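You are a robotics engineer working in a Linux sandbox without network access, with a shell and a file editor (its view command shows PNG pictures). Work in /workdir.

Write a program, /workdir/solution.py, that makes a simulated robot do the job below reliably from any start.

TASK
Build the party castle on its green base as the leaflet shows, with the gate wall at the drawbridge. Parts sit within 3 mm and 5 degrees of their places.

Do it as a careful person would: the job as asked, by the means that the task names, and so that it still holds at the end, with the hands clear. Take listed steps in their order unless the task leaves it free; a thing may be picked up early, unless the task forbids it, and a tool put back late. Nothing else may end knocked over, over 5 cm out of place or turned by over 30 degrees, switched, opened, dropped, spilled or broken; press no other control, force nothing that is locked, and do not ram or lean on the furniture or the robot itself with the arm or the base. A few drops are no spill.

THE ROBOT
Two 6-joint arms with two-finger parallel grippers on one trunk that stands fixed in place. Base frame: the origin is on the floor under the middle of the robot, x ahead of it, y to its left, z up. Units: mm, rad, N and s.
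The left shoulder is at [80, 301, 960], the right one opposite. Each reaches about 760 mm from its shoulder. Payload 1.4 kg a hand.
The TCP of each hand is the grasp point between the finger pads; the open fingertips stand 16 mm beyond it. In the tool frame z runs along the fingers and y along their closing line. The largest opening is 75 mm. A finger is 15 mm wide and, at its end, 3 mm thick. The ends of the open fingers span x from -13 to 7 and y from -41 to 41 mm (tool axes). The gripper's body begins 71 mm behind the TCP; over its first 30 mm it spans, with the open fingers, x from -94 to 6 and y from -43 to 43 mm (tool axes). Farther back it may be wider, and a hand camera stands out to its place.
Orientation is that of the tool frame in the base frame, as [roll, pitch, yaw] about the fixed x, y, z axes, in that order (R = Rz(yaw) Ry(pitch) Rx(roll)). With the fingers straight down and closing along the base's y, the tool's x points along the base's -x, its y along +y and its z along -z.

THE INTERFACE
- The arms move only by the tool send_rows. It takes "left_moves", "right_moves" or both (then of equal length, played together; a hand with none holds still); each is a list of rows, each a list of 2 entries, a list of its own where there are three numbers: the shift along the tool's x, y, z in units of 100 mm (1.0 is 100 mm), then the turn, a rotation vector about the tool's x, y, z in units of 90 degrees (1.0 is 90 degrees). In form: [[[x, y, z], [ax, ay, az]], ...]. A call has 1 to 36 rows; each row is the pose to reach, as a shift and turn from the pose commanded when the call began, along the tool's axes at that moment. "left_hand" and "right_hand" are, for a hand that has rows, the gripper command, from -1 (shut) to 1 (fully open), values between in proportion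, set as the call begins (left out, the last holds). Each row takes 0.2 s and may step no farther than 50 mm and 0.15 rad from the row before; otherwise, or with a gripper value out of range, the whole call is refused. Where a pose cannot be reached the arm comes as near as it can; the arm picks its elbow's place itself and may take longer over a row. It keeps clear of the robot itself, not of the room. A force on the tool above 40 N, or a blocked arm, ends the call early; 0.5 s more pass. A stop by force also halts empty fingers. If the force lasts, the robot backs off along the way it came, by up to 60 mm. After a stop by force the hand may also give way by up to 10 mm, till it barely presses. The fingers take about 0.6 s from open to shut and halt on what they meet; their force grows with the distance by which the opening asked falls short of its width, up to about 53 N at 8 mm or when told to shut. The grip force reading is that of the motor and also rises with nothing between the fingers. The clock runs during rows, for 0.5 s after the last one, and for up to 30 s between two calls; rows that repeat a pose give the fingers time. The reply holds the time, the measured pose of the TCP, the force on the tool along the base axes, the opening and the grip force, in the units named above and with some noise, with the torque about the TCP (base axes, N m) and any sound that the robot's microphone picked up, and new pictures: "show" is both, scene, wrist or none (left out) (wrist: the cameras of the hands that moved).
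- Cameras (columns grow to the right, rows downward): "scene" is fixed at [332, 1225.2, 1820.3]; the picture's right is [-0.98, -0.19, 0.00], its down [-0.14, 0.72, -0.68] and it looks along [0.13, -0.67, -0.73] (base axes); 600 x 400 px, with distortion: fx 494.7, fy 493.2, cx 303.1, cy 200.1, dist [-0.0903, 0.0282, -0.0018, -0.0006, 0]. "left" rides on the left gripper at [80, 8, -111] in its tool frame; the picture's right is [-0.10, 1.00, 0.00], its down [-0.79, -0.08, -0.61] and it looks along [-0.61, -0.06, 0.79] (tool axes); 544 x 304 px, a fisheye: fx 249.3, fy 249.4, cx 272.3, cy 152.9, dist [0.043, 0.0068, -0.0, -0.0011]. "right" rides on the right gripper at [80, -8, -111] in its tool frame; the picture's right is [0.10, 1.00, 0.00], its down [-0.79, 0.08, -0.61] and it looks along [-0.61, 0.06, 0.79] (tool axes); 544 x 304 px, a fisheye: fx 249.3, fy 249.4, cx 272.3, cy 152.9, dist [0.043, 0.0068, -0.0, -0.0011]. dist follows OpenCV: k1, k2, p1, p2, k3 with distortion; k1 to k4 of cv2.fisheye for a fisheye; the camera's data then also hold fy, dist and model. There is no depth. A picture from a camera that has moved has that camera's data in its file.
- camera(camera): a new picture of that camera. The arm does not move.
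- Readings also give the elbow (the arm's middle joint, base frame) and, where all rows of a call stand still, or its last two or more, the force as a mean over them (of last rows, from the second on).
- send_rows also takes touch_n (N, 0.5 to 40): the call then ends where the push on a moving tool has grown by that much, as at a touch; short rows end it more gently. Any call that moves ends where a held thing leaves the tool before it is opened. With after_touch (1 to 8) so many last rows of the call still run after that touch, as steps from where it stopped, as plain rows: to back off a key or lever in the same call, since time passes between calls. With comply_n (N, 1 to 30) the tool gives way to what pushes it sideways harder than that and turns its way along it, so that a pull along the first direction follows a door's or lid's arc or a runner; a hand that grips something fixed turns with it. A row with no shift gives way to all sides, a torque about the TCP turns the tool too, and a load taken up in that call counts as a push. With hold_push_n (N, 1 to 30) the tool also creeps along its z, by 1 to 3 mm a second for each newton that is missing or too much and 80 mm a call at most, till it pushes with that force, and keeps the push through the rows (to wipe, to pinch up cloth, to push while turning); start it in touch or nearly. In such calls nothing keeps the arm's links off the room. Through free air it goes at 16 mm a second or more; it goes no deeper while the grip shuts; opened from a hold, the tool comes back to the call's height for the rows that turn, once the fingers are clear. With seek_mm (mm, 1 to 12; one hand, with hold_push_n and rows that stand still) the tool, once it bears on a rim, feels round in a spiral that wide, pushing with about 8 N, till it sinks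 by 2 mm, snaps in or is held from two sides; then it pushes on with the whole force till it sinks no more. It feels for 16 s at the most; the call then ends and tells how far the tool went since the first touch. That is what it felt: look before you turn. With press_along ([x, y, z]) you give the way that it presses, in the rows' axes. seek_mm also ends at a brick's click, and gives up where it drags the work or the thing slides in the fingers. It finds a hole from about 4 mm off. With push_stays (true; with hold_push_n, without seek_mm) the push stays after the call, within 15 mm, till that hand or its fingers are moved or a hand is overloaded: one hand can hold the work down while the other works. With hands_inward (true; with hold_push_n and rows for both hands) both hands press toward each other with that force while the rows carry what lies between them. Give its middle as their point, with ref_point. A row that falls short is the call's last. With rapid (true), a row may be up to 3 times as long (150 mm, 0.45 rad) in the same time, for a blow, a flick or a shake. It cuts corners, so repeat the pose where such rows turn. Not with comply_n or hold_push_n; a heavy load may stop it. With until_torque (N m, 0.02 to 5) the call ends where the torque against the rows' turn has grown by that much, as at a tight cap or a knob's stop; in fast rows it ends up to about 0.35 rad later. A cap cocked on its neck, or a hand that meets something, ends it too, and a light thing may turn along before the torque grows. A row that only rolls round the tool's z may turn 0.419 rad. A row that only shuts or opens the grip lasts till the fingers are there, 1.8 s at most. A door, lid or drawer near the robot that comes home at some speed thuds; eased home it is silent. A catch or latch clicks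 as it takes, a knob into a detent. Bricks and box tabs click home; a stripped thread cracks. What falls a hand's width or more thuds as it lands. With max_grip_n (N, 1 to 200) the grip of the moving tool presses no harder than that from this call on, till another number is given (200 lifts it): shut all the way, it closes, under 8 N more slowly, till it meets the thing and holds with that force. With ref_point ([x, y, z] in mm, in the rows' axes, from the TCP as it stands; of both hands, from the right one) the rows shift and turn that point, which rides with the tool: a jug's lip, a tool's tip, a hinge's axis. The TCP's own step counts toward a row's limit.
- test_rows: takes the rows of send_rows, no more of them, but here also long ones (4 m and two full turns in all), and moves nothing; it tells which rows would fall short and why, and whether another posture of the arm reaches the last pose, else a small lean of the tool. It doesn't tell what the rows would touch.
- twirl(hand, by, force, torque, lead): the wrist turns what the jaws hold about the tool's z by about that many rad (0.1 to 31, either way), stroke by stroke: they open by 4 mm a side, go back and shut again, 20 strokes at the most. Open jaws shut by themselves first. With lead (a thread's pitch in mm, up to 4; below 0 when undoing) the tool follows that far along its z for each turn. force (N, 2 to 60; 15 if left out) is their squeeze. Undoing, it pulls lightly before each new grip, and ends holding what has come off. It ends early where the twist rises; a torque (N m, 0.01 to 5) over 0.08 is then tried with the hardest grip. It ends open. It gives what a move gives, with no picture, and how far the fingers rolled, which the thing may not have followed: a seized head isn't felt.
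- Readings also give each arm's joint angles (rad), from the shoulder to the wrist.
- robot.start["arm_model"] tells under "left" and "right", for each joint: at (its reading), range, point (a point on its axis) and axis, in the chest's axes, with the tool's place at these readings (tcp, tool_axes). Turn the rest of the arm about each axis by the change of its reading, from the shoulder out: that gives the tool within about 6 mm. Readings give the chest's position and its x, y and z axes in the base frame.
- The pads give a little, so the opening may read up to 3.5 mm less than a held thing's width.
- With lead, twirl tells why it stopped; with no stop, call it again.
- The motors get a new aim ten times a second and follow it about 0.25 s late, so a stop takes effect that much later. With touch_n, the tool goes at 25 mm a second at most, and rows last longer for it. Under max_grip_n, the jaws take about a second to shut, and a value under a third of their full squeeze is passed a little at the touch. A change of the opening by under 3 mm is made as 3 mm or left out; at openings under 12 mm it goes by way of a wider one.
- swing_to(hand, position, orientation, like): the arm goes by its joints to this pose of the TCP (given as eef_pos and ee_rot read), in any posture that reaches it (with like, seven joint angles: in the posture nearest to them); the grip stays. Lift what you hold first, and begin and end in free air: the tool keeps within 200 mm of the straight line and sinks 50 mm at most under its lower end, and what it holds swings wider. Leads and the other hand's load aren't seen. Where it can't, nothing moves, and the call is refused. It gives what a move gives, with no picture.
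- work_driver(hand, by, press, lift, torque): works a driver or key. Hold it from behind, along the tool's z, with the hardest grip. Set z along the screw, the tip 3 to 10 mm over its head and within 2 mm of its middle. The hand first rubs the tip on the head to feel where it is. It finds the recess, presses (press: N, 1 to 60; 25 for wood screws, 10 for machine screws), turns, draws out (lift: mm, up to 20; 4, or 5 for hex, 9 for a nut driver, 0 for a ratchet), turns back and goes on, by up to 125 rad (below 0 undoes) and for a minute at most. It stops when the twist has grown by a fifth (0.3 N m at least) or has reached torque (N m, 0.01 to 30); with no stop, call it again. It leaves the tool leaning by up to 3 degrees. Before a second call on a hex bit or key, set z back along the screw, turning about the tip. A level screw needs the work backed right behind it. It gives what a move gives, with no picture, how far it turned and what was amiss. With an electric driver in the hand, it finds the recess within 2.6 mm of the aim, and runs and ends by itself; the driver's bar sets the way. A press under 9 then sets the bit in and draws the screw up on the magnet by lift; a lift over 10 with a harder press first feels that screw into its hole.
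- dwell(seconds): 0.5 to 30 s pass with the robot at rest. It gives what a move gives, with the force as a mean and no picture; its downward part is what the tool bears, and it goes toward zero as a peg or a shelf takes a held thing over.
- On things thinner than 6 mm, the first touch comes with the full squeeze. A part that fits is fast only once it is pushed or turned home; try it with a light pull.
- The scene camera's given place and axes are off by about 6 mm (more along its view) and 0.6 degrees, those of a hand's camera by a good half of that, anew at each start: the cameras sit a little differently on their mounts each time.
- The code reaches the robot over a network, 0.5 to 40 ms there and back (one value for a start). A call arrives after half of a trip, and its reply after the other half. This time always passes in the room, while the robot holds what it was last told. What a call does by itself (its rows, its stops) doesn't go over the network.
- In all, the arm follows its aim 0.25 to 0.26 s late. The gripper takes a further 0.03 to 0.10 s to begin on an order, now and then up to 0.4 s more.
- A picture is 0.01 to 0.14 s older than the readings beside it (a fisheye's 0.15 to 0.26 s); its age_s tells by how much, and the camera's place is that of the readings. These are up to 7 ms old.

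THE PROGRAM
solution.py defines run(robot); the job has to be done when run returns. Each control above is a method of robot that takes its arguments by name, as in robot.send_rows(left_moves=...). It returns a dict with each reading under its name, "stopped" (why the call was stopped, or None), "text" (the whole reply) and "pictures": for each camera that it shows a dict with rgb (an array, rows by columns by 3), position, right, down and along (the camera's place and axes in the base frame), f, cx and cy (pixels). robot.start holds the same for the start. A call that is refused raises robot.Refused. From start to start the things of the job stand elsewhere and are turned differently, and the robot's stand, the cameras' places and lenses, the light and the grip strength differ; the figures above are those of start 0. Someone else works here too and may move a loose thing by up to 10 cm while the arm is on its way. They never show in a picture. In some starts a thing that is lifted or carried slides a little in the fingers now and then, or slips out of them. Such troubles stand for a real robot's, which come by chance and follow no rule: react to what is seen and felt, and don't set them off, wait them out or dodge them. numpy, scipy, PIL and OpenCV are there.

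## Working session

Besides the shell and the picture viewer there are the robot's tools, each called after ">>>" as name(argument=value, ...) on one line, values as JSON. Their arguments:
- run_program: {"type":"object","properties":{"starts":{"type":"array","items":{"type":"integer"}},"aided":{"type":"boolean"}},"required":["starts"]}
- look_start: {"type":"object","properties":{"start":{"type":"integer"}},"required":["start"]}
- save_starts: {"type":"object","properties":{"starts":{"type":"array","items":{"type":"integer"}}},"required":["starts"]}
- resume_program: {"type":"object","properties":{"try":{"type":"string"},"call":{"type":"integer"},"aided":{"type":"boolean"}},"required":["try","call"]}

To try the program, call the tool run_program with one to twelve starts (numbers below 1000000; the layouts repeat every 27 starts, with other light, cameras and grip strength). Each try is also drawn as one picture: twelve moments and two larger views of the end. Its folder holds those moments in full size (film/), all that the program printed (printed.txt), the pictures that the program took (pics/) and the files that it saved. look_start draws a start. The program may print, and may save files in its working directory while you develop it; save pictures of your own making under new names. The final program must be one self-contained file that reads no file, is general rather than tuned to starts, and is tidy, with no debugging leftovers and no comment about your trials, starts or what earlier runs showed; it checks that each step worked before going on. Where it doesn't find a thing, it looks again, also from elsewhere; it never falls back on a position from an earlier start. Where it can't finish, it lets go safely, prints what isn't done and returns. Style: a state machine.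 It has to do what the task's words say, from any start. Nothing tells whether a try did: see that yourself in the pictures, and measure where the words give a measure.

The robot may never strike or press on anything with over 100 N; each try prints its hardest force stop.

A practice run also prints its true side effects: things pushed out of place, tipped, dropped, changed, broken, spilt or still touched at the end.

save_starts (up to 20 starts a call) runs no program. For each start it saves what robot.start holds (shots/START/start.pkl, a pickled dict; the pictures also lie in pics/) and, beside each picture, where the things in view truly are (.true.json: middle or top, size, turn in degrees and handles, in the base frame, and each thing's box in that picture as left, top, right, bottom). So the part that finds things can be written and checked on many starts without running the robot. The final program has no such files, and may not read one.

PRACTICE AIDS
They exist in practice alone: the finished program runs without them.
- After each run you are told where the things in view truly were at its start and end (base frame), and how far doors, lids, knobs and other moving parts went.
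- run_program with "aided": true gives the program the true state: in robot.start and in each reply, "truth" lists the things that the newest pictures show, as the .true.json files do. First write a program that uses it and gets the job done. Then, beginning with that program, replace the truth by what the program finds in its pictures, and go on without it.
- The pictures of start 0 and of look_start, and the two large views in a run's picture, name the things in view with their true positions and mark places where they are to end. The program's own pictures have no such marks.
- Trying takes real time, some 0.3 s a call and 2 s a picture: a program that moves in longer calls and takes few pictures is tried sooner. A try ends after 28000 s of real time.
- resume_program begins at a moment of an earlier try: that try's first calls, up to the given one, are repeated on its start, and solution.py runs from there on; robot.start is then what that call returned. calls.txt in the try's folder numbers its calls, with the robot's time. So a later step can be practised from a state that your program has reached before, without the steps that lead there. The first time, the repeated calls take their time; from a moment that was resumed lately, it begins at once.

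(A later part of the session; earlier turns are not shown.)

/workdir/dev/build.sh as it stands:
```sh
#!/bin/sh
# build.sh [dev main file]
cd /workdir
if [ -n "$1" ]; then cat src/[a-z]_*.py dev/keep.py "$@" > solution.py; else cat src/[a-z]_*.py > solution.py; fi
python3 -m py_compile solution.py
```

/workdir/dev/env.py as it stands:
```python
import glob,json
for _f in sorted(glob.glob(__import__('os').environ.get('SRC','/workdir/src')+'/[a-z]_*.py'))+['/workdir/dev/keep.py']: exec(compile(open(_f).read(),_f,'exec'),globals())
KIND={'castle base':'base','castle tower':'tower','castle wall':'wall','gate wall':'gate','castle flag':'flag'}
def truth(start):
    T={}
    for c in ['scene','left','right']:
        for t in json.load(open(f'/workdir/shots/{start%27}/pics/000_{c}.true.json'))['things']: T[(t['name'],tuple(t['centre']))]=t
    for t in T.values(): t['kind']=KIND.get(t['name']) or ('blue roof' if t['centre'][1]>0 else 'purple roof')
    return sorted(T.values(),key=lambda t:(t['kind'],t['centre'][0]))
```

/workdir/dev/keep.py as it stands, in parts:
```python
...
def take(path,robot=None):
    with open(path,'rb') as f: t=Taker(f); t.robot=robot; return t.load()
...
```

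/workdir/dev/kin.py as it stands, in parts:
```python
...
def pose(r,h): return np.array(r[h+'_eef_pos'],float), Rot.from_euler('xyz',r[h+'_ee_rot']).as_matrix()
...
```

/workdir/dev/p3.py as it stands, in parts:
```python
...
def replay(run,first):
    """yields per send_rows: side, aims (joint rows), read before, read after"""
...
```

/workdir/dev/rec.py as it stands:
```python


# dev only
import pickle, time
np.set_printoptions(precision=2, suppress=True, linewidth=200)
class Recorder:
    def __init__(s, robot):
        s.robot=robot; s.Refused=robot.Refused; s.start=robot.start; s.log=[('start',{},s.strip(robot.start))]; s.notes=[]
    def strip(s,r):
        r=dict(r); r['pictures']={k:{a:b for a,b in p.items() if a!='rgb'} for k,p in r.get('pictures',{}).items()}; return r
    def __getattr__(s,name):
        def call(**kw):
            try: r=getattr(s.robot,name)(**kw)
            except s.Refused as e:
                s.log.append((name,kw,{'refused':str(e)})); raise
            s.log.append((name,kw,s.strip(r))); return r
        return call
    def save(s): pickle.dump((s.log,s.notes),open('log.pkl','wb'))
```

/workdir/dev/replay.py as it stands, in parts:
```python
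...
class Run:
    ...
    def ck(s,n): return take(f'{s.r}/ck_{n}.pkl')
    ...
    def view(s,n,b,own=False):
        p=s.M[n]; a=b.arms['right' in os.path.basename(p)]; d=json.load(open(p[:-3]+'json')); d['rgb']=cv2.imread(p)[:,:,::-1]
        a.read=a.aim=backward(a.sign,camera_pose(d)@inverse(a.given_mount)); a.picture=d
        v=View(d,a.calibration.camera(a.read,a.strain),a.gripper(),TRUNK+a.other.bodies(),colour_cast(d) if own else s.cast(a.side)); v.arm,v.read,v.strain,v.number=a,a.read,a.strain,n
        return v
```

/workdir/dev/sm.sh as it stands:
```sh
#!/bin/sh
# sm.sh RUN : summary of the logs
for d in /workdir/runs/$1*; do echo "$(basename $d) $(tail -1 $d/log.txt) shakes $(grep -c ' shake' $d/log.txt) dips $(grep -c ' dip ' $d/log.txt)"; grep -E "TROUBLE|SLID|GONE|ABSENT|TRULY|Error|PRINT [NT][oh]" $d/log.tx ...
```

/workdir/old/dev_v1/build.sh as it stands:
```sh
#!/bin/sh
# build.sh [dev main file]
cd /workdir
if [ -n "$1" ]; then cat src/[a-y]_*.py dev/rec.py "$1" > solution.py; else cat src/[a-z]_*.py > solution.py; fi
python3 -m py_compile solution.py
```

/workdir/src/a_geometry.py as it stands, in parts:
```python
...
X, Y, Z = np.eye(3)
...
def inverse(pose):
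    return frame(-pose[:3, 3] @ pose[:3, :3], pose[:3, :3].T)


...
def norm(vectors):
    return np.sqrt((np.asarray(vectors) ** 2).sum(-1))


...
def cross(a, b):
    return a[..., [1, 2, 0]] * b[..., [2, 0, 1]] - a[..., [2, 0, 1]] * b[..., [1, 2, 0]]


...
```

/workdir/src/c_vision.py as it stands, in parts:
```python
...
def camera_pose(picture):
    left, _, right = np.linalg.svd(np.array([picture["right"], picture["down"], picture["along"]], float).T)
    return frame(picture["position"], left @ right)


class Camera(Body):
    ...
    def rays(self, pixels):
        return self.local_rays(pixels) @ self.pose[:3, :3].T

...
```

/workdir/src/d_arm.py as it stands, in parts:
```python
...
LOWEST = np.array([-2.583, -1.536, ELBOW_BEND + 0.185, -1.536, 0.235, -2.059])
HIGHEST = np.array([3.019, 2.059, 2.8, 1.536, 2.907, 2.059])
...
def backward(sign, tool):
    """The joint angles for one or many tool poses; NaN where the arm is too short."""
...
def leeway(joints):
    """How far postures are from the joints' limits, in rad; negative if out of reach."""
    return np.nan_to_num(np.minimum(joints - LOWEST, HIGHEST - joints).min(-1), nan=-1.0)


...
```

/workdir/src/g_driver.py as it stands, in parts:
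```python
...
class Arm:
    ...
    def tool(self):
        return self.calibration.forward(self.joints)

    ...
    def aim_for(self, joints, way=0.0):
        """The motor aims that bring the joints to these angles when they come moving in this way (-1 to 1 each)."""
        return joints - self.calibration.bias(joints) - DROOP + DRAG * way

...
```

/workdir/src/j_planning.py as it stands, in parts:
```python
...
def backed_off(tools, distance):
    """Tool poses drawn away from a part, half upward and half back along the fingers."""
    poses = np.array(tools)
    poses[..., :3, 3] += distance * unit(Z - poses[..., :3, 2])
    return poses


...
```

View /workdir/viz/end.png

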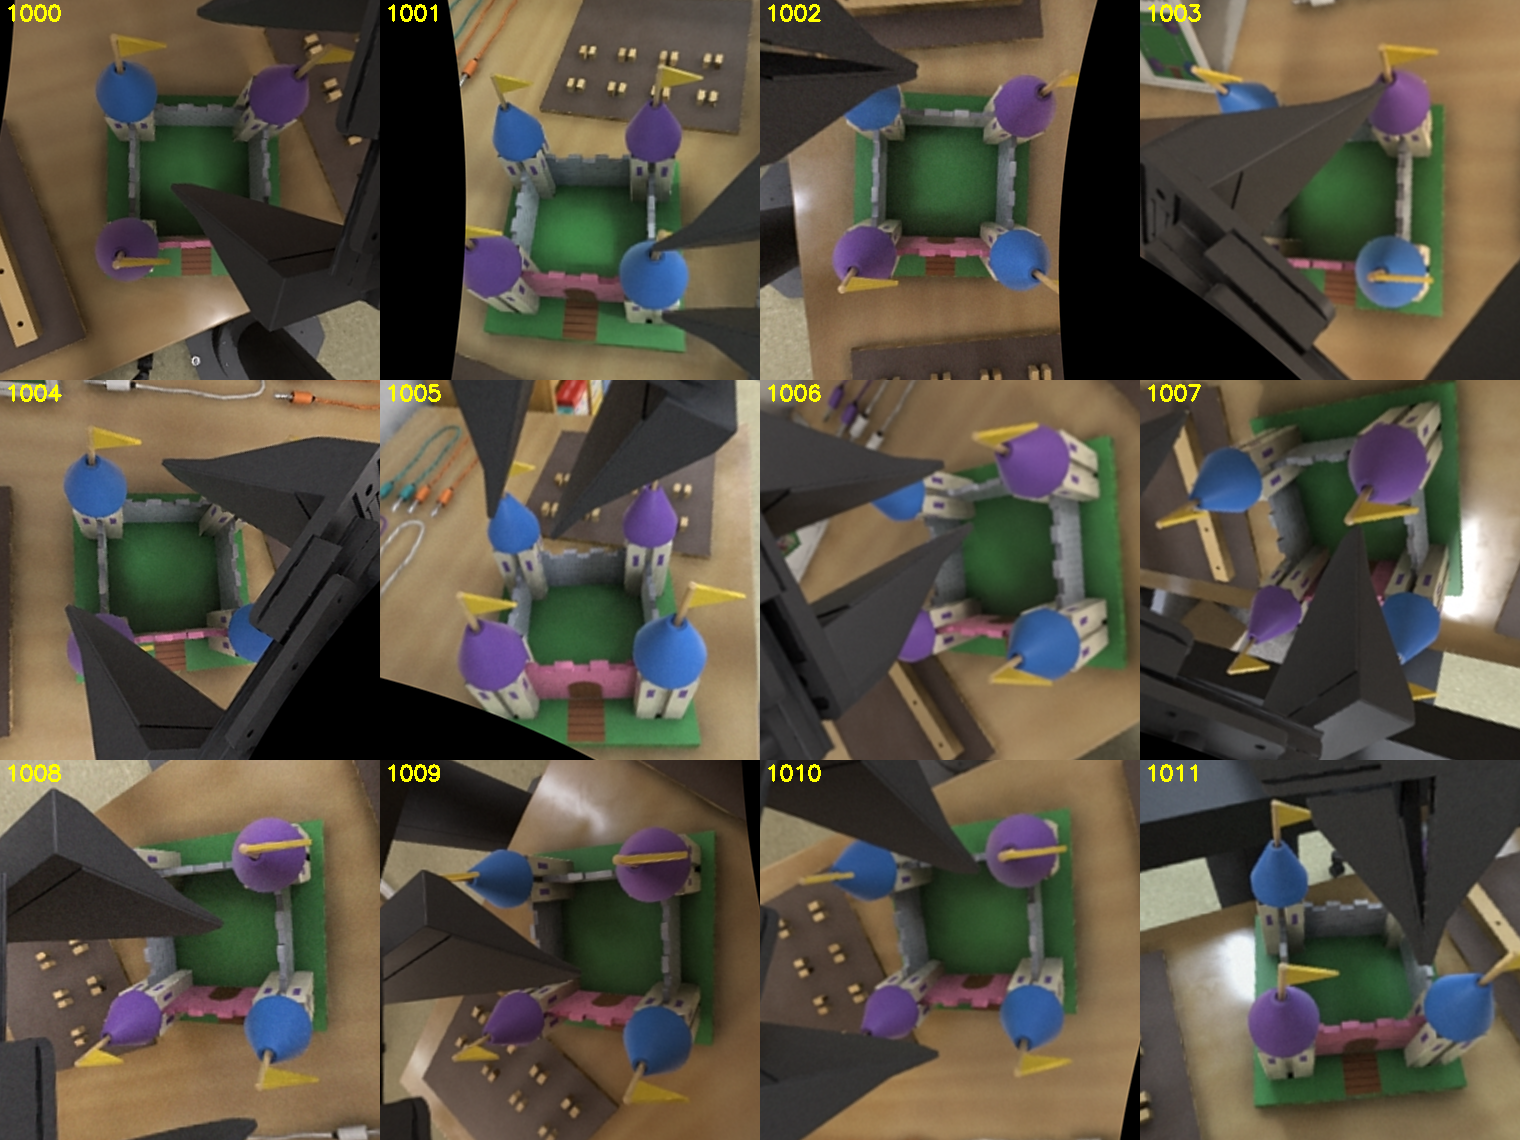

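```bash
cd /workdir && cat > dev/t106.py <<'EOF'
import cv2,glob,numpy as np,os,json,sys
# the flag that the truth leaves out: the late picture that shows it best; and the last film frame
S=[(-70,-65),(70,-65),(70,75),(-70,75)]; N=['FL','FR','BR','BL']; tiles=[]; ends=[]
for l in open(sys.argv[2]):
    n,b,rest=l.split('|'); bx,by,ba=map(float,b.split()); a=np.radians(ba); X=np.array([np.cos(a),np.sin(a),0]); Y=np.array([-X[1],X[0],0])
    F=[np.array(list(map(float,e.split()))[:3]) for k,e in zip('TWRFTWRFTWRFTGR',rest.split(',')) if k=='F']
    C=[np.array([bx,by,904])+X*(x+16)+Y*y for x,y in S]; i=max(range(4),key=lambda i:min(np.linalg.norm(C[i]-f) for f in F)); c=C[i]-X*8
    d=f'/workdir/runs/{sys.argv[1]}_start{n}'
    P=sorted((p for p in glob.glob(d+'/pics/*.png') if 'scene' not in p),key=lambda p:int(os.path.basename(p).split('_')[0]))[-10:]
    def crop(p):
        im=cv2.imread(p); j=json.load(open(p[:-3]+'json')); R=np.array([j['right'],j['down'],j['along']]); z=c-j['position']; r=np.linalg.norm(z); z/=r
        x=X-z*(X@z); x/=np.linalg.norm(x); y=np.cross(z,x)
        u,v=np.meshgrid(*[np.linspace(-75,75,250)/r]*2); rays=(u[...,None]*x+v[...,None]*y+z)@R.T
        h=np.hypot(rays[...,0],rays[...,1])+1e-9; th=np.arctan2(h,rays[...,2]); k=j['dist']; td=th*(1+k[0]*th**2+k[1]*th**4+k[2]*th**6+k[3]*th**8)
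        t=cv2.remap(im,(j['cx']+j['f']*td*rays[...,0]/h).astype('f4'),(j['cy']+j['f']*td*rays[...,1]/h).astype('f4'),cv2.INTER_CUBIC)
        H=cv2.cvtColor(t,cv2.COLOR_BGR2HSV)[50:200,50:200].astype(int)
        return ((abs(H[...,0]-24)<5)&(H[...,1]>150)&(H[...,2]>90)).sum()*min(1,230/r)-0.2*(H[...,2]<70).sum(),t
    t=max(map(crop,P),key=lambda e:e[0])[1]; cv2.putText(t,n+' '+N[i],(5,20),0,.6,(0,255,255),2); tiles.append(t)
while len(tiles)%6: tiles.append(0*tiles[0])
cv2.imwrite('/workdir/viz/end.png',np.vstack([np.hstack(tiles[i:i+6]) for i in range(0,len(tiles),6)]))
EOF
python3 dev/t106.py 067 dev/end_067.txt
```

```text
(no output)
```

View /workdir/viz/end.png

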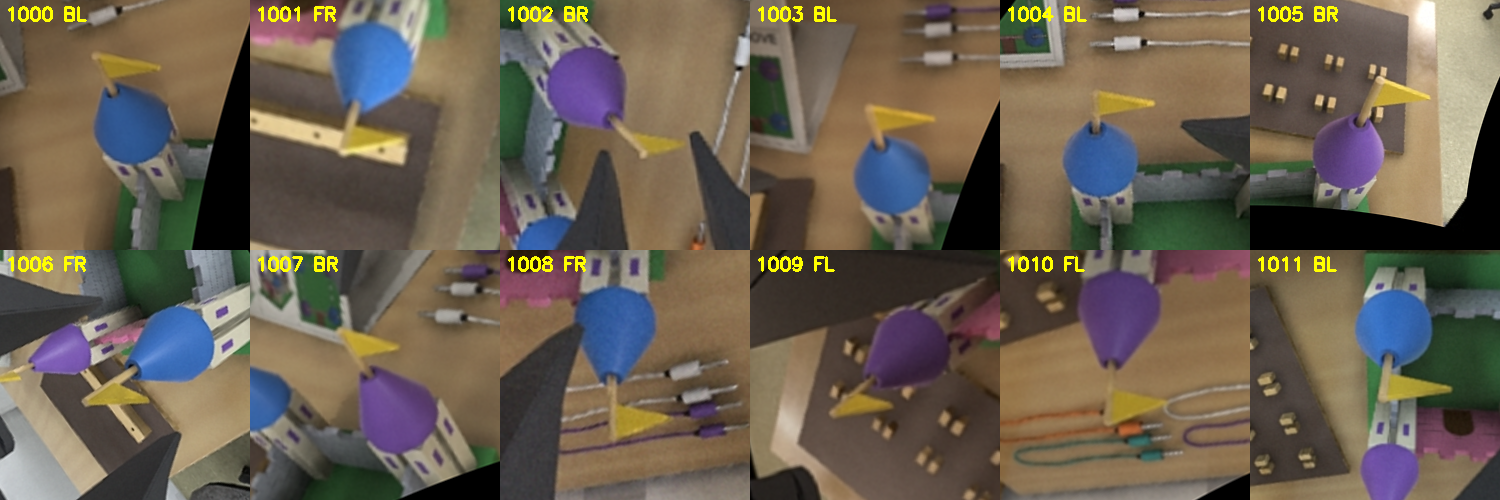

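```bash
cd /workdir && head -5 runs/067_start1000/calls.txt; for s in 1000 1002 1008 1009; do echo == $s; grep -n -i "stop\|force\|left the" runs/067_start$s/calls.txt | head -5; awk '{print $NF}' runs/067_start$s/calls.txt | sort | uniq -c | sort -rn | head -6 | tr '\n' ' '; echo; done; cat runs/067_start1000/pics/1073_right.json
```

```text
1 0.8 s swing_to
2 1.5 s send_rows
3 2.2 s swing_to
4 2.9 s send_rows
5 5.1 s send_rows
== 1000
    552 send_rows     428 camera      41 swing_to 
== 1002
    445 send_rows     364 camera      34 swing_to 
== 1008
    633 send_rows     486 camera      41 swing_to 
== 1009
    560 send_rows     414 camera      32 swing_to 
{"position": [511.3, -6.1, 911.1], "right": [-0.7873, 0.6166, -0.008], "down": [-0.0967, -0.1105, 0.9892], "along": [0.609, 0.7795, 0.1467], "f": 249.3, "cx": 272.3, "cy": 152.9, "fy": 249.4, "dist": [0.043, 0.0068, -0.0, -0.0011], "model": "fisheye", "age_s": 0.204}
```

View /workdir/runs/067_start1000/film.png

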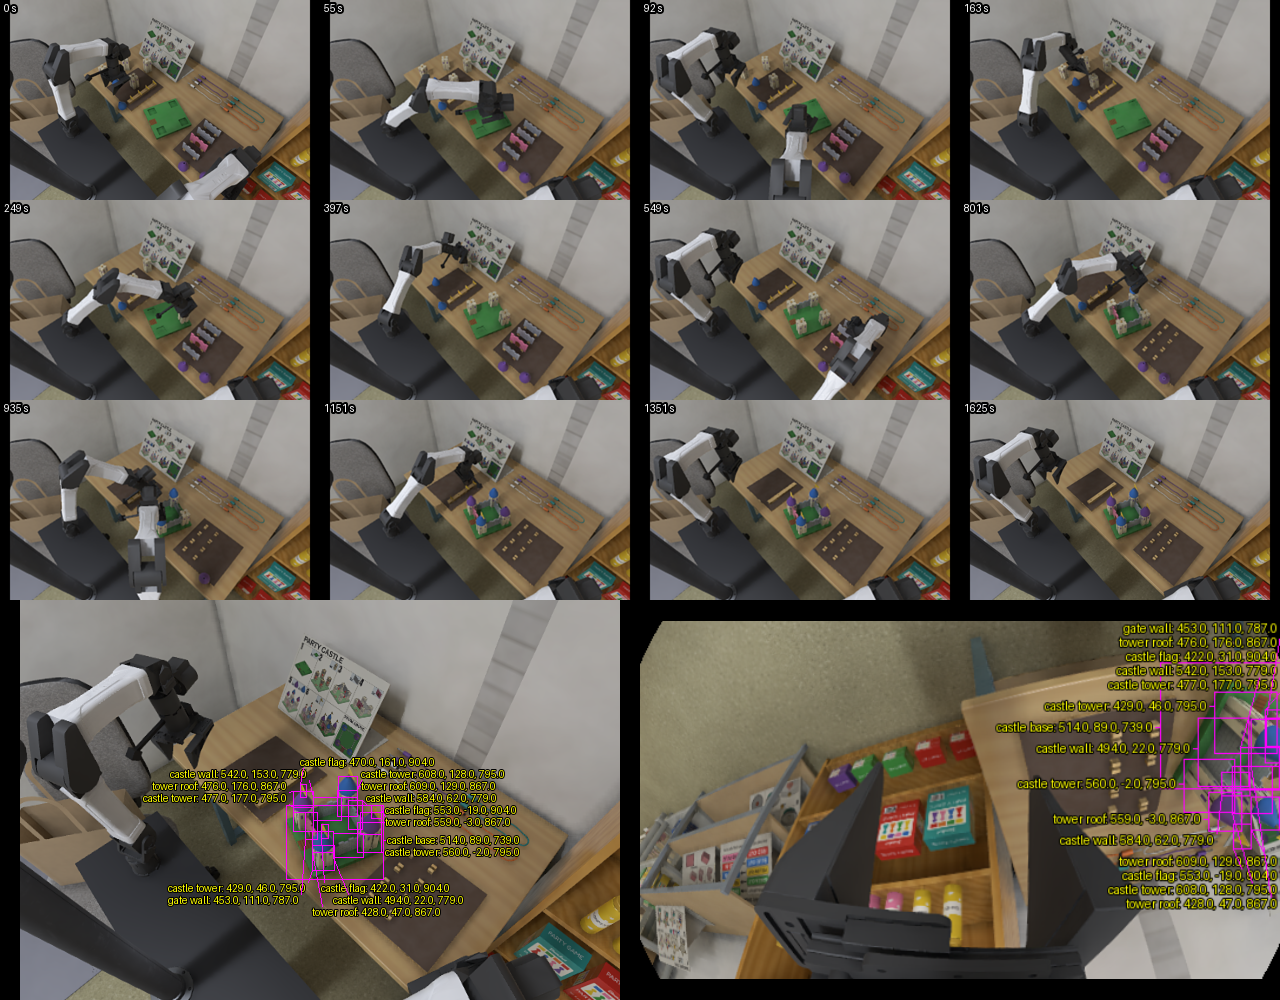

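```bash
cd /workdir && dev/build.sh dev/m_run.py && echo built
```

```text
built
```

>>> run_program(starts=[1000,1008,1009], aided=true)

```text
start 1000: the program ran to its end; ended at 1630 s after 1013 calls; force stops 0; side effects: none; picture: runs/068_start1000/film.png
truly, at the start (base frame, mm): castle base middle [514.0, 89.0, 739.0], turned -110.0 degrees; castle tower middle [444.0, 639.0, 785.0], turned 105.0 degrees; castle wall middle [567.0, -152.0, 770.0], turned -89.0 degrees; tower roof middle [460.0, 527.0, 766.0], turned 61.0 degrees; castle flag middle [437.0, 313.0, 769.0], turned -90.0 degrees; castle tower middle [535.0, 415.0, 794.0], turned -94.0 degrees; castle wall middle [443.0, -155.0, 770.0], turned -89.0 degrees; tower roof middle [400.0, -289.0, 766.0], turned -7.0 degrees; castle flag middle [499.0, 313.0, 769.0], turned -90.0 degrees; castle tower middle [608.0, 603.0, 785.0], turned 53.0 degrees; castle wall middle [629.0, -151.0, 770.0], turned -89.0 degrees; tower roof middle [369.0, -176.0, 757.0], turned -2.0 degrees; castle flag middle [561.0, 313.0, 769.0], turned -90.0 degrees; castle tower middle [707.0, 479.0, 785.0], turned 78.0 degrees; gate wall middle [505.0, -154.0, 778.0], turned -89.0 degrees; tower roof middle [370.0, 339.0, 762.0], turned 121.0 degrees
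truly, at the end (base frame, mm): castle base middle [514.0, 89.0, 739.0], turned -110.0 degrees; castle tower middle [478.0, 177.0, 795.0], turned -20.0 degrees; castle wall middle [584.0, 63.0, 779.0], turned -110.0 degrees; tower roof middle [608.0, 129.0, 867.0], turned -17.0 degrees; castle flag middle [554.0, -18.0, 904.0], turned -110.0 degrees; castle tower middle [609.0, 129.0, 795.0], turned -110.0 degrees; castle wall middle [543.0, 153.0, 779.0], turned -21.0 degrees; tower roof middle [560.0, -2.0, 867.0], turned -79.0 degrees; castle flag middle [422.0, 31.0, 904.0], turned -111.0 degrees; castle tower middle [560.0, -3.0, 795.0], turned -20.0 degrees; castle wall middle [494.0, 21.0, 779.0], turned 160.0 degrees; tower roof middle [477.0, 178.0, 867.0], turned -8.0 degrees; castle flag middle [472.0, 162.0, 904.0], turned -110.0 degrees; castle tower middle [428.0, 46.0, 795.0], turned 70.0 degrees; gate wall middle [453.0, 111.0, 787.0], turned -111.0 degrees; tower roof middle [428.0, 47.0, 867.0], turned 12.0 degrees
16 placed

start 1008: the program ran to its end; ended at 1339 s after 835 calls; force stops 0; side effects: none; picture: runs/068_start1008/film.png
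truly, at the start (base frame, mm): castle base middle [501.0, 48.0, 739.0], turned 71.0 degrees; castle tower middle [448.0, 581.0, 785.0], turned -156.0 degrees; castle wall middle [501.0, -193.0, 770.0], turned -89.0 degrees; tower roof middle [664.0, 397.0, 757.0], turned -89.0 degrees; castle flag middle [387.0, 263.0, 769.0], turned -90.0 degrees; castle tower middle [541.0, 358.0, 794.0], turned -14.0 degrees; castle wall middle [377.0, -195.0, 770.0], turned -89.0 degrees; tower roof middle [381.0, -319.0, 766.0], turned 29.0 degrees; castle flag middle [449.0, 263.0, 769.0], turned -90.0 degrees; castle tower middle [655.0, 601.0, 785.0], turned 37.0 degrees; castle wall middle [563.0, -193.0, 770.0], turned -89.0 degrees; tower roof middle [691.0, -371.0, 757.0], turned 15.0 degrees; castle flag middle [511.0, 263.0, 769.0], turned -90.0 degrees; castle tower middle [488.0, 463.0, 794.0], turned -90.0 degrees; gate wall middle [439.0, -194.0, 778.0], turned -89.0 degrees; tower roof middle [387.0, 429.0, 766.0], turned -164.0 degrees
truly, at the end (base frame, mm): castle base middle [501.0, 48.0, 739.0], turned 71.0 degrees; castle tower middle [452.0, 139.0, 795.0], turned 71.0 degrees; castle wall middle [430.0, 71.0, 779.0], turned -109.0 degrees; tower roof middle [584.0, 93.0, 867.0], turned -122.0 degrees; castle flag middle [412.0, 22.0, 904.0], turned 72.0 degrees; castle tower middle [408.0, 6.0, 795.0], turned 161.0 degrees; castle wall middle [518.0, 116.0, 779.0], turned -19.0 degrees; tower roof middle [539.0, -39.0, 867.0], turned 37.0 degrees; castle flag middle [598.0, 102.0, 904.0], turned 31.0 degrees; castle tower middle [539.0, -39.0, 795.0], turned -19.0 degrees; castle wall middle [473.0, -16.0, 779.0], turned 160.0 degrees; tower roof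 middle [452.0, 139.0, 867.0], turned 114.0 degrees; castle flag middle [457.0, 155.0, 904.0], turned 71.0 degrees; castle tower middle [585.0, 93.0, 795.0], turned -109.0 degrees; gate wall middle [562.0, 28.0, 787.0], turned -108.0 degrees; tower roof middle [407.0, 6.0, 867.0], turned 101.0 degrees
15 placed

start 1009: the program ran to its end; ended at 1372 s after 857 calls; force stops 0; side effects: none; picture: runs/068_start1009/film.png
truly, at the start (base frame, mm): castle base middle [490.0, 54.0, 739.0], turned 38.0 degrees; castle tower middle [626.0, 622.0, 785.0], turned 129.0 degrees; castle wall middle [511.0, -205.0, 770.0], turned -90.0 degrees; tower roof middle [374.0, 578.0, 757.0], turned -11.0 degrees; castle flag middle [387.0, 263.0, 769.0], turned -90.0 degrees; castle tower middle [530.0, 369.0, 794.0], turned -17.0 degrees; castle wall middle [387.0, -205.0, 770.0], turned -90.0 degrees; tower roof middle [323.0, -262.0, 763.0], turned -11.0 degrees; castle flag middle [449.0, 263.0, 769.0], turned -90.0 degrees; castle tower middle [575.0, 450.0, 794.0], turned -92.0 degrees; castle wall middle [573.0, -205.0, 770.0], turned -90.0 degrees; tower roof middle [485.0, -439.0, 757.0], turned 103.0 degrees; castle flag middle [511.0, 263.0, 769.0], turned -90.0 degrees; castle tower middle [683.0, 343.0, 785.0], turned -125.0 degrees; gate wall middle [449.0, -205.0, 778.0], turned -90.0 degrees; tower roof middle [385.0, 424.0, 766.0], turned 104.0 degrees
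truly, at the end (base frame, mm): castle base middle [490.0, 54.0, 739.0], turned 38.0 degrees; castle tower middle [585.0, 45.0, 795.0], turned 38.0 degrees; castle wall middle [431.0, 15.0, 779.0], turned -53.0 degrees; tower roof middle [585.0, 45.0, 867.0], turned -75.0 degrees; castle flag middle [512.0, 166.0, 904.0], turned 37.0 degrees; castle tower middle [474.0, -40.0, 795.0], turned -142.0 degrees; castle wall middle [542.0, 101.0, 779.0], turned -52.0 degrees; tower roof middle [474.0, -41.0, 867.0], turned 106.0 degrees; castle flag middle [599.0, 55.0, 904.0], turned 38.0 degrees; castle tower middle [499.0, 156.0, 795.0], turned -52.0 degrees; castle wall middle [443.0, 112.0, 779.0], turned -142.0 degrees; tower roof middle [499.0, 156.0, 867.0], turned 116.0 degrees; castle flag middle [487.0, -30.0, 904.0], turned 38.0 degrees; castle tower middle [389.0, 70.0, 795.0], turned -52.0 degrees; gate wall middle [530.0, 3.0, 787.0], turned -143.0 degrees; tower roof middle [389.0, 71.0, 867.0], turned 53.0 degrees
16 placed
```

```bash
cd /workdir && cp old/solution_067.py solution.py; dev/sm.sh 068 170 20 | grep -v "SLID\|TRULY"; tail -60 runs/068_start1008/log.txt | cut -c1-190
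```

```text
068_start1000 1013   1630 END placed 16 troubles 0 cpu 155 shakes 55 dips 16
068_start1008  835   1339 END placed 15 troubles 0 cpu 148 shakes 53 dips 15
 835 1339 PRINT Not done: front left flag, front right flag
068_start1009  857   1372 END placed 16 troubles 0 cpu 145 shakes 43 dips 16
 720   1173      miss [-0.01 -0.03 -0.76  0.11  0.57] h 15.7 hold [-0.7  0.3  1.3 -0.2 -0.9  2. ]
 721   1175      dip F [-3.5  2.   0.7]
 723   1175    castle base 58:72/0:0 [-0.   0.2  0. ] part 20:31/49:55 cam 1.0 1.6 off [-0.2  1.3 11.7  1.1  0.8  0.3] true [9 3 0] L1 Y0
 723   1175 PUSH_HOME
 726   1177    castle base 60:79/0:0 [ 0.1 -0.   0.1] part 21:24/33:36 cam 1.3 1.9 off [-0.1  1.1  0.3  0.1 -0.4 -0.1] true [9 3 0] L1 Y0
 727   1180    grip 23.0 -> 23.1 F [ 0.2 -0.8  0.1]
 728   1182 CHECK_PLACE
 730   1182    castle base 46:66/0:0 [0.2 0.2 0. ] part 59:110/91:106 cam 0.9 2.0 off [-0.7 -0.5  1.  -2.8  2.1  0.1] true [9 3 0] L4 Y0
 730   1182 CHOOSE
 730   1182   -> front right flag [439 258 769] left pinch [ 2.  0. 50.] tilt 42 in part 45 skew 0 open 29.0 rest None cpu 1
 730   1182 APPROACH
 735   1194 GRASP
 735   1194    confirm flag True [-0.7  0.5  0.4 -0.1 -0.7  0.1] 83:111 ('tool-miss', array([ 95.6,  73.1, 152.2,  23.5, -21.7,   5.5])) true [ 8  4 -1] L5 Y0
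 737   1196    confirm flag True [-1.8  1.8  0.2 -0.1  1.8  0.2] 87:111/59:66 ('tool-miss', array([-0.4, 22.6, 48.7,  1. , -1.3, -0.1])) true [ 9  2 -1] L5 Y0
 739   1198    confirm flag True [-0.1 -0.7 -0.7 -0.   0.1  0.1] 88:111/58:64/62:65 ('tool-miss', array([-2.9,  9.8, 19. ,  0.4, -0.2, -0.1])) true [9 2 0] L5 Y0
 741   1200    confirm flag True [-0.1  0.   0.4 -0.2  0.2  0. ] 89:111/58:65/61:65/49:63 ('tool-miss', array([-1.9,  1.2,  0.6,  0.8, -0.4, -0.1])) true [ 9  2 -1] L5 Y0
 743   1202      trim F [-7.3 -1.6  2.4]
 744   1206    grip 0 -> 4.0 F [-3.2  0.3  2.4]
 746   1209    grip 0 -> 4.0 F [ 3.6  1.4 -1.1] sag -0.4
 746   1209 CHOOSE
 746   1209 CARRY
 747   1216 POST_OBSERVER
 750   1221 LINE_UP
 752   1221    castle base 0:0/15:16 [-1.6  0.2 -0.1] part 57:58/74:85 cam 3.7 2.9 true [10  4  0] L3 Y-1
 753   1224      shake_to F [-9.   7.1 -4.5]
 755   1224    hold [ 2.6  1.3  1.4 -0.1  0.1  0.1] 50:54/85:88 4.0 true [11  2  3] L2 Y-1
 755   1224    castle base 0:0/15:16 [-0.7 -0.1 -0.1] part 52:57/82:88 cam 4.2 2.5 true [11  2  3] L2 Y-1
 755   1224      miss [ 0.88  0.86 -0.09 -0.03 -0.48] h 16.0 hold [-2.5 -0.1 -0.8 -0.2 -0.1 -0.5]
 756   1229      shake [5 6]
 758   1229    castle base 0:0/13:17 [-0.9 -0.3  0.1] part 58:58/80:82 cam 4.3 2.7 true [12  4  0] L1 Y-0
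 758   1229      miss [-1.11 -0.08 -0.5   0.59 -1.06] h 13.5 hold [-0.3  0.  -2.1 -0.2  1.1 -0.5]
 759   1234      shake [5 6]
 761   1234    castle base 0:0/14:16 [-0.6 -0.   0.1] part 58:58/76:80 cam 3.6 2.8 true [12  3  0] L2 Y-1
 761   1234      miss [ 0.19 -1.13 -1.29  0.55  0.08] h 15.0 hold [-0.3  0.  -2.6 -0.4  1.4 -0.7]
 762   1238      shake [5 6]
 764   1238    castle base 0:0/14:17 [-0.6 -0.2 -0. ] part 57:58/74:79 cam 3.8 2.7 true [12  4  0] L2 Y-1
 764   1238      miss [-0.3  -0.32 -0.99  0.7  -0.46] h 13.6 hold [-0.1  0.  -2.9 -0.2  1.6 -0.5]
 765   1241      dip F [-8.3  6.7 -1.7]
 767   1241    SLID [ 3.6  1.9 -3.2  0.4 -0.5 -0.1] 41:42/61:65 4.0 true [12  4  0] L1 Y-1
 767   1241    castle base 0:0/14:16 [0.2 0.5 0.1] part 42:43/61:65 cam 1.5 2.7 off [  0.8   0.5  13.3   0.4   0.1 -41.7] true [12  4  0] L1 Y0
 767   1241 PUSH_HOME
 770   1243    castle base 0:0/14:17 [ 0.3 -0.  -0.1] part 24:25/31:36 cam 2.8 2.1 off [  0.6   0.6   1.2  -1.    0.5 -39.6] true [12  4  0] L1 Y-0
 771   1245    grip 23.0 -> 23.1 F [ 3.1 -3.   1.6]
 772   1247 CHECK_PLACE
 774   1247    castle base 0:0/14:16 [ 0.7  0.3 -0.2] part 64:64/95:106 cam 2.7 1.8 off [ -0.3  -0.4   0.8  -3.4   2.8 -37.2] true [11  4  0] L4 Y-2
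 774   1247 CHOOSE
 774   1247 CHOOSE
 774   1247 TAKE_STOCK
 781   1263    found [('leaflet', [735, 434]), ('rack', [457, -254]), ('stand', [471, 356])] missing {'flag': 1}
 792   1274    found [('leaflet', [735, 434]), ('rack', [457, -254]), ('stand', [471, 356])] missing {'flag': 1}
 818   1311    TRULY MOVED castle flag [549. 206. 733.]
 826   1322    found flag[508 227 741]L90 [('leaflet', [735, 434]), ('rack', [457, -254]), ('stand', [471, 356])] missing {}
 826   1322 CHOOSE
 826   1322 CHOOSE
 826   1322 TAKE_STOCK
 833   1333    found flag[538 199 738]L77 [('leaflet', [735, 434]), ('rack', [457, -254]), ('stand', [471, 356])] missing {}
 833   1333 CHOOSE
 833   1333 FINISH
 835   1339 PRINT Not done: front left flag, front right flag
 835   1339 END placed 15 troubles 0 cpu 148
```

```bash
cd /workdir && grep -n "flag" runs/068_start1008/log.txt | head -70 | cut -c1-200; grep -n "TRULY\|GONE\|SLID" runs/068_start1008/log.txt | cut -c1-200
```

```text
3:  98    202    found gate[ 426 -198  778]L0 wall[ 488 -198  770]L0 wall[ 550 -197  770]L0 wall[ 363 -198  770]L0 blue roof[379 425 766]L0 blue roof[657 391 757]L0 purple roof[ 679 -379  757]L0 purpl
417: 645   1035   -> back left flag [563 257 769] left pinch [ 2.  0. 50.] tilt 33 in part 30 skew 16 open 41.0 rest None cpu 2
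420: 650   1052    confirm flag True [ 1.2  1.   1.   1.1 -1.1  0.6] 66:95 ('tool-miss', array([  12.3, -111.6,  141.7,  -20.1,  -11.6,   -2.5])) true [-53   5  -1] L4 Y-0
421: 652   1054    confirm flag True [-3.   2.7 -0.   0.3  6.6  2.2] 67:98/81:111 ('tool-miss', array([ -7.4, -19.7,  52.9,  -1.3,  -7.2,  -1.8])) true [-54   2  -1] L4 Y-2
422: 654   1056    confirm flag False [0. 0. 0. 0. 0. 0.] 0:96/1:109/9:111 ('tool-miss', array([-6.3, -2.5, -0.5,  0.4,  2. ,  0.1])) true [-54   2  -1] L4 Y-2
425: 660   1068    found flag[714 424 734]L90 [('leaflet', [735, 434]), ('rack', [457, -254]), ('stand', [471, 356])] missing {}
427: 660   1068   -> back left flag [377 259 769] left pinch [ 2.  0. 50.] tilt 33 in part 30 skew 8 open 35.0 rest None cpu 2
430: 663   1075    confirm flag True [ 2.7 -2.5 -0.2 -0.6 -2.  -1.6] 72:103 ('tool-miss', array([ 65. , -79.2, 151.8, -34.8,  -7.6,   6.5])) true [ 7  6 -1] L7 Y2
431: 665   1078    confirm flag True [-5.5  4.4  0.4  2.3  5.7  1.7] 58:110/102:108 ('tool-miss', array([ -4.1, -17.3,  47.7,  -3.1,  -5.1,  -1.2])) true [ 9  2 -1] L7 Y1
432: 667   1080    confirm flag True [-1.5 -0.4  0.2 -0.1  0.2  0.2] 42:79/100:108/93:108 ('tool-miss', array([ 3.7, -5.4, 19.3, -0.5, -0.3,  0.2])) true [10  3 -1] L7 Y1
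433: 669   1081    confirm flag True [ 0.6 -0.7 -0.6 -0.1 -0.1 -0.1] 41:79/102:108/92:108/85:94 ('tool-miss', array([-0.8,  0.2, -0.3, -0.1,  0.4,  0.1])) true [10  3 -1] L7 Y1
455: 694   1121   -> back right flag [501 257 769] left pinch [ 2.  0. 50.] tilt 11 in part 8 skew 0 open 29.0 rest None cpu 1
458: 699   1138    confirm flag True [-3.7  2.8 -0.1  2.6  2.5  0.7] 75:103 ('tool-miss', array([ 22. , -61.2, 145. ,  -8.4, -18.2, -19.9])) true [10  4  0] L5 Y0
459: 701   1140    confirm flag True [ 0.5  0.  -0.3 -0.3 -0.1 -0.6] 77:105/48:78 ('tool-miss', array([ 1.2, -5.6, 59.1,  0.1, -0.3,  0.8])) true [10  3  0] L5 Y1
460: 703   1142    confirm flag True [ 0.4 -1.1 -0.3 -1.2  0.4  0.1] 74:103/47:79/54:75 ('tool-miss', array([-0.1, -1.1, 21.5,  1.3, -0.4, -0. ])) true [9 4 0] L5 Y1
461: 705   1144    confirm flag True [-0.4 -0.3 -0.7 -0.4 -0.  -0.2] 74:102/46:82/52:77/52:77 ('tool-miss', array([ 0. , -0.7,  1.2,  0.4, -0.2,  0.2])) true [10  4  1] L5 Y1
483: 730   1182   -> front right flag [439 258 769] left pinch [ 2.  0. 50.] tilt 42 in part 45 skew 0 open 29.0 rest None cpu 1
486: 735   1194    confirm flag True [-0.7  0.5  0.4 -0.1 -0.7  0.1] 83:111 ('tool-miss', array([ 95.6,  73.1, 152.2,  23.5, -21.7,   5.5])) true [ 8  4 -1] L5 Y0
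487: 737   1196    confirm flag True [-1.8  1.8  0.2 -0.1  1.8  0.2] 87:111/59:66 ('tool-miss', array([-0.4, 22.6, 48.7,  1. , -1.3, -0.1])) true [ 9  2 -1] L5 Y0
488: 739   1198    confirm flag True [-0.1 -0.7 -0.7 -0.   0.1  0.1] 88:111/58:64/62:65 ('tool-miss', array([-2.9,  9.8, 19. ,  0.4, -0.2, -0.1])) true [9 2 0] L5 Y0
489: 741   1200    confirm flag True [-0.1  0.   0.4 -0.2  0.2  0. ] 89:111/58:65/61:65/49:63 ('tool-miss', array([-1.9,  1.2,  0.6,  0.8, -0.4, -0.1])) true [ 9  2 -1] L5 Y0
522: 781   1263    found [('leaflet', [735, 434]), ('rack', [457, -254]), ('stand', [471, 356])] missing {'flag': 1}
523: 792   1274    found [('leaflet', [735, 434]), ('rack', [457, -254]), ('stand', [471, 356])] missing {'flag': 1}
524: 818   1311    TRULY MOVED castle flag [549. 206. 733.]
525: 826   1322    found flag[508 227 741]L90 [('leaflet', [735, 434]), ('rack', [457, -254]), ('stand', [471, 356])] missing {}
529: 833   1333    found flag[538 199 738]L77 [('leaflet', [735, 434]), ('rack', [457, -254]), ('stand', [471, 356])] missing {}
532: 835   1339 PRINT Not done: front left flag, front right flag
512: 767   1241    SLID [ 3.6  1.9 -3.2  0.4 -0.5 -0.1] 41:42/61:65 4.0 true [12  4  0] L1 Y-1
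524: 818   1311    TRULY MOVED castle flag [549. 206. 733.]
```

```bash
cd /workdir && sed -n 415,428p runs/068_start1008/log.txt | cut -c1-220; sed -n 645,658p runs/068_start1008/calls.txt; python3 dev/ov.py 068_start1008 650 652 654 658 -s 1.3 -n 2
```

```text
 645   1035    castle base 7:7/132:158 [ 0.2 -0.1 -0. ] part 89:92/85:93 cam 0.9 0.7 off [-0.7 -0.2  0.8 -0.8  0.4  0.9] true [11  3 -1] L0
 645   1035 CHOOSE
 645   1035   -> back left flag [563 257 769] left pinch [ 2.  0. 50.] tilt 33 in part 30 skew 16 open 41.0 rest None cpu 2
 645   1035 APPROACH
 650   1052 GRASP
 650   1052    confirm flag True [ 1.2  1.   1.   1.1 -1.1  0.6] 66:95 ('tool-miss', array([  12.3, -111.6,  141.7,  -20.1,  -11.6,   -2.5])) true [-53   5  -1] L4 Y-0
 652   1054    confirm flag True [-3.   2.7 -0.   0.3  6.6  2.2] 67:98/81:111 ('tool-miss', array([ -7.4, -19.7,  52.9,  -1.3,  -7.2,  -1.8])) true [-54   2  -1] L4 Y-2
 654   1056    confirm flag False [0. 0. 0. 0. 0. 0.] 0:96/1:109/9:111 ('tool-miss', array([-6.3, -2.5, -0.5,  0.4,  2. ,  0.1])) true [-54   2  -1] L4 Y-2
 655   1058 CHOOSE
 655   1058 TAKE_STOCK
 660   1068    found flag[714 424 734]L90 [('leaflet', [735, 434]), ('rack', [457, -254]), ('stand', [471, 356])] missing {}
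 660   1068 CHOOSE
 660   1068   -> back left flag [377 259 769] left pinch [ 2.  0. 50.] tilt 33 in part 30 skew 8 open 35.0 rest None cpu 2
 660   1068 APPROACH
645 1034.9 s camera
646 1040.9 s send_rows
647 1041.6 s swing_to
648 1048.8 s send_rows
649 1048.8 s camera
650 1051.8 s send_rows
651 1054.2 s send_rows
652 1054.2 s camera
653 1056.0 s send_rows
654 1056.0 s camera
655 1057.6 s send_rows
656 1061.1 s send_rows
657 1066.1 s send_rows
658 1066.1 s camera
no picture 650
```

View /workdir/viz/a.png

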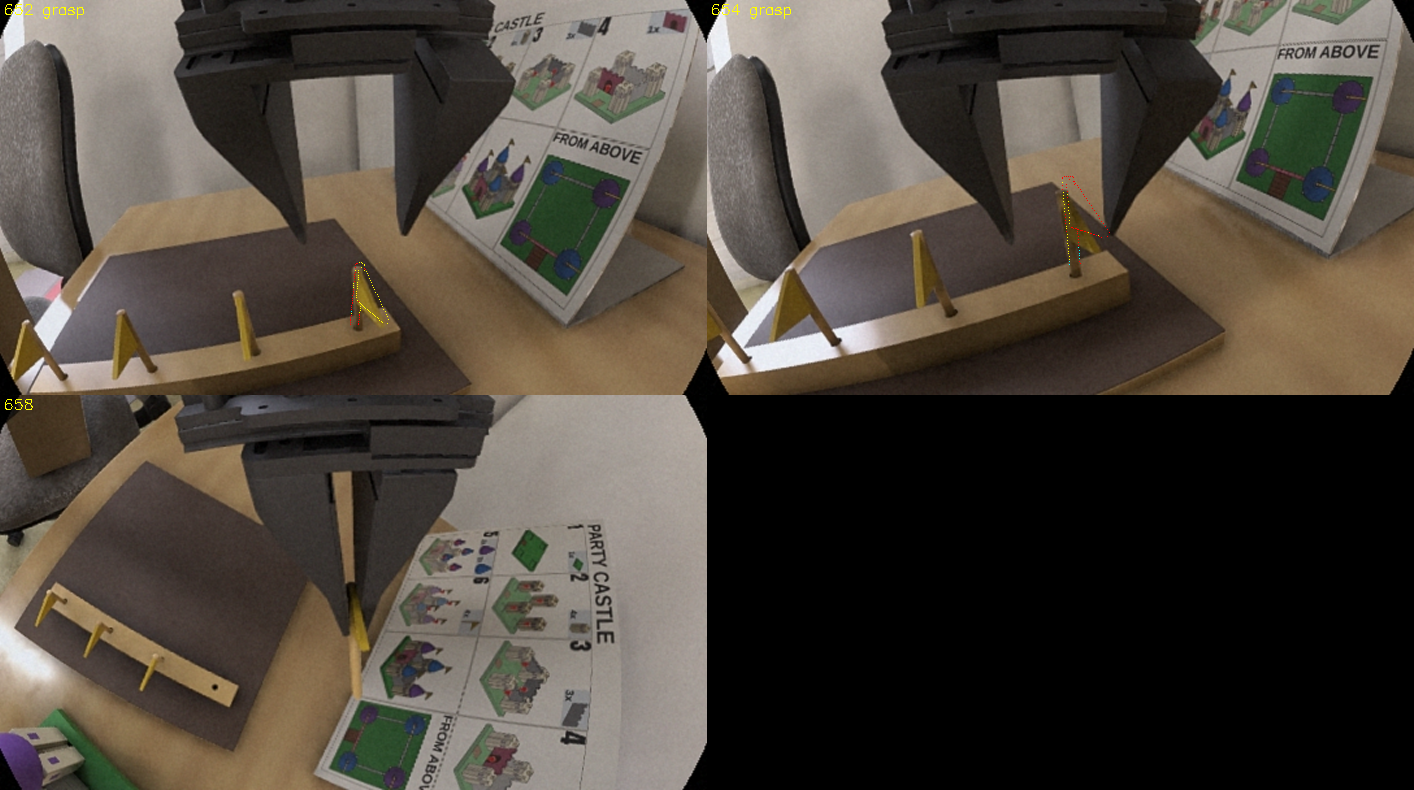

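```bash
cd /workdir && cat > dev/t107.py <<'EOF'
exec(open('/workdir/dev/replay.py').read())
np.set_printoptions(precision=3,suppress=True,linewidth=170)
R=Run('068_start1008'); print([c for c in R.cks if 630<c<670])
b=R.ck(645); a=b.arms[0]
print('offsets',a.calibration.offsets)
for n in (649,652,654,658):
    v=R.view(n,b); print(n,'read',a.read,'tool',a.tool[:3,3],'leeway',a.calibration.leeway(a.joints))
for n in (655,660):
    if n in R.cks:
        c=R.ck(n); x=c.arms[0]; print('ck',n,c.state,'read',x.read,'aim',x.aim,'tool',x.tool[:3,3],x.adrift,x.opening)
        if n==655:
            g=c.part.pose@c.take.tool; print('goal',g[:3,3]); 
            for d in (55,20,0): q=x.calibration.backward(backed_off(g,d)); print(d,q,x.calibration.leeway(q),x.aim_for(q))
print(LOWEST,HIGHEST)
EOF
python3 dev/t107.py
```

```text
[645, 655, 660]
offsets [ 0.003 -0.003  0.006  0.029 -0.022 -0.004]
649 read [0.299 0.856 0.799 1.171 1.913 1.603] tool [575.247 151.365 935.568] leeway 0.3313981883538659
652 read [0.214 0.995 0.896 1.176 2.176 1.516] tool [559.03  246.033 845.756] leeway 0.32940785672167383
654 read [0.179 1.355 0.405 1.469 2.174 1.515] tool [560.035 263.344 793.121] leeway -0.04826288592695119
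658 read [-0.135  0.53   1.251  0.81   1.423  1.848] tool [592.003 301.693 999.643] leeway 0.18073710107753518
ck 655 choose read [0.177 1.316 0.416 1.429 2.174 1.511] aim [0.177 1.359 0.345 1.527 2.175 1.511] tool [573.18  262.372 809.933] False 40.5
goal [565.838 267.47  794.486]
55 [0.203   nan   nan   nan 2.146 1.532] -1.03 [nan nan nan nan nan nan]
20 [0.184 1.33  0.396 1.51  2.147 1.51 ] -0.06454629290529043 [0.181 1.318 0.384 1.483 2.173 1.513]
0 [0.173 1.297 0.539 1.393 2.148 1.496] 0.07849770753113447 [0.17  1.285 0.527 1.366 2.174 1.5  ]
ck 660 choose read [-0.315  0.77   1.121  0.78   1.137  1.692] aim [-0.312  0.784  1.11   0.769  1.122  1.685] tool [611.911 363.627 945.621] False 4.4
[-2.583 -1.536  0.425 -1.536  0.235 -2.059] [3.019 2.059 2.8   1.536 2.907 2.059]
```

```bash
cd /workdir && cat > dev/t108.py <<'EOF'
exec(open('/workdir/dev/replay.py').read())
import sys
np.set_printoptions(precision=2,suppress=True,linewidth=170)
r='/workdir/runs/'+sys.argv[1]; lo,hi=int(sys.argv[2]),int(sys.argv[3]); side=sys.argv[4]; zmax=float(sys.argv[5])
b=Run('068_start1008').ck(645)
pics=sorted((p for p in glob.glob(r+'/pics/*.png') if not os.path.basename(p).startswith('000_')),key=lambda p:int(os.path.basename(p).split('_')[0]))
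C=[l.split() for l in open(r+'/calls.txt')]; calls=[(int(l[0]),float(l[1])) for l in C if l[-1]=='camera']
a=b.arms[side=='right']
for (n,t),p in zip(calls,pics):
    if side in p.split('/')[-1] and lo<=n<=hi:
        T=camera_pose(json.load(open(p[:-3]+'json')))@inverse(a.given_mount); q=backward(a.sign,T)
        far=norm(T[:2,3]-np.array(list(map(float,sys.argv[6:8]))))>135 if len(sys.argv)>6 else True
        if T[2,3]<zmax and far: print(n,int(t),os.path.basename(p),np.int32(T[:3,3]),q,'lee %.2f'%leeway(q))
EOF
python3 dev/t108.py 067_start1000 100 1021 left 812 514 89
```

```text
502 780 550_left.png [451 535 793] [-0.5   0.59  1.93  0.03  1.75  0.32] lee 0.87
504 781 552_left.png [454 540 773] [-0.51  0.65  1.92 -0.02  1.75  0.31] lee 0.88
545 840 594_left.png [365 344 779] [-0.15  0.27  2.44 -0.01  1.52 -0.14] lee 0.36
547 842 596_left.png [368 345 759] [-0.15  0.36  2.45 -0.1   1.52 -0.14] lee 0.35
586 900 637_left.png [ 346 -197  787] [1.11 1.09 0.99 0.64 1.99 0.92] lee 0.56
588 901 639_left.png [ 351 -203  772] [1.11 1.13 0.96 0.6  2.   0.92] lee 0.53
639 982 691_left.png [ 368 -299  804] [ 1.18  1.24  0.85  0.12  1.87 -0.12] lee 0.42
641 984 694_left.png [ 373 -308  794] [ 1.17  1.32  0.74  0.14  1.86 -0.13] lee 0.32
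683 1041 737_left.png [501 334 799] [-0.14  0.75  1.52  0.83  1.15 -1.74] lee 0.32
726 1105 781_left.png [562 320 801] [-0.06  1.06  0.92  1.14  1.79  1.53] lee 0.40
844 1284 902_left.png [617 341 809] [-0.24  1.08  1.    0.76  0.73 -1.32] lee 0.50
846 1286 904_left.png [620 332 797] [-0.22  1.08  1.04  0.69  0.76 -1.29] lee 0.52
```

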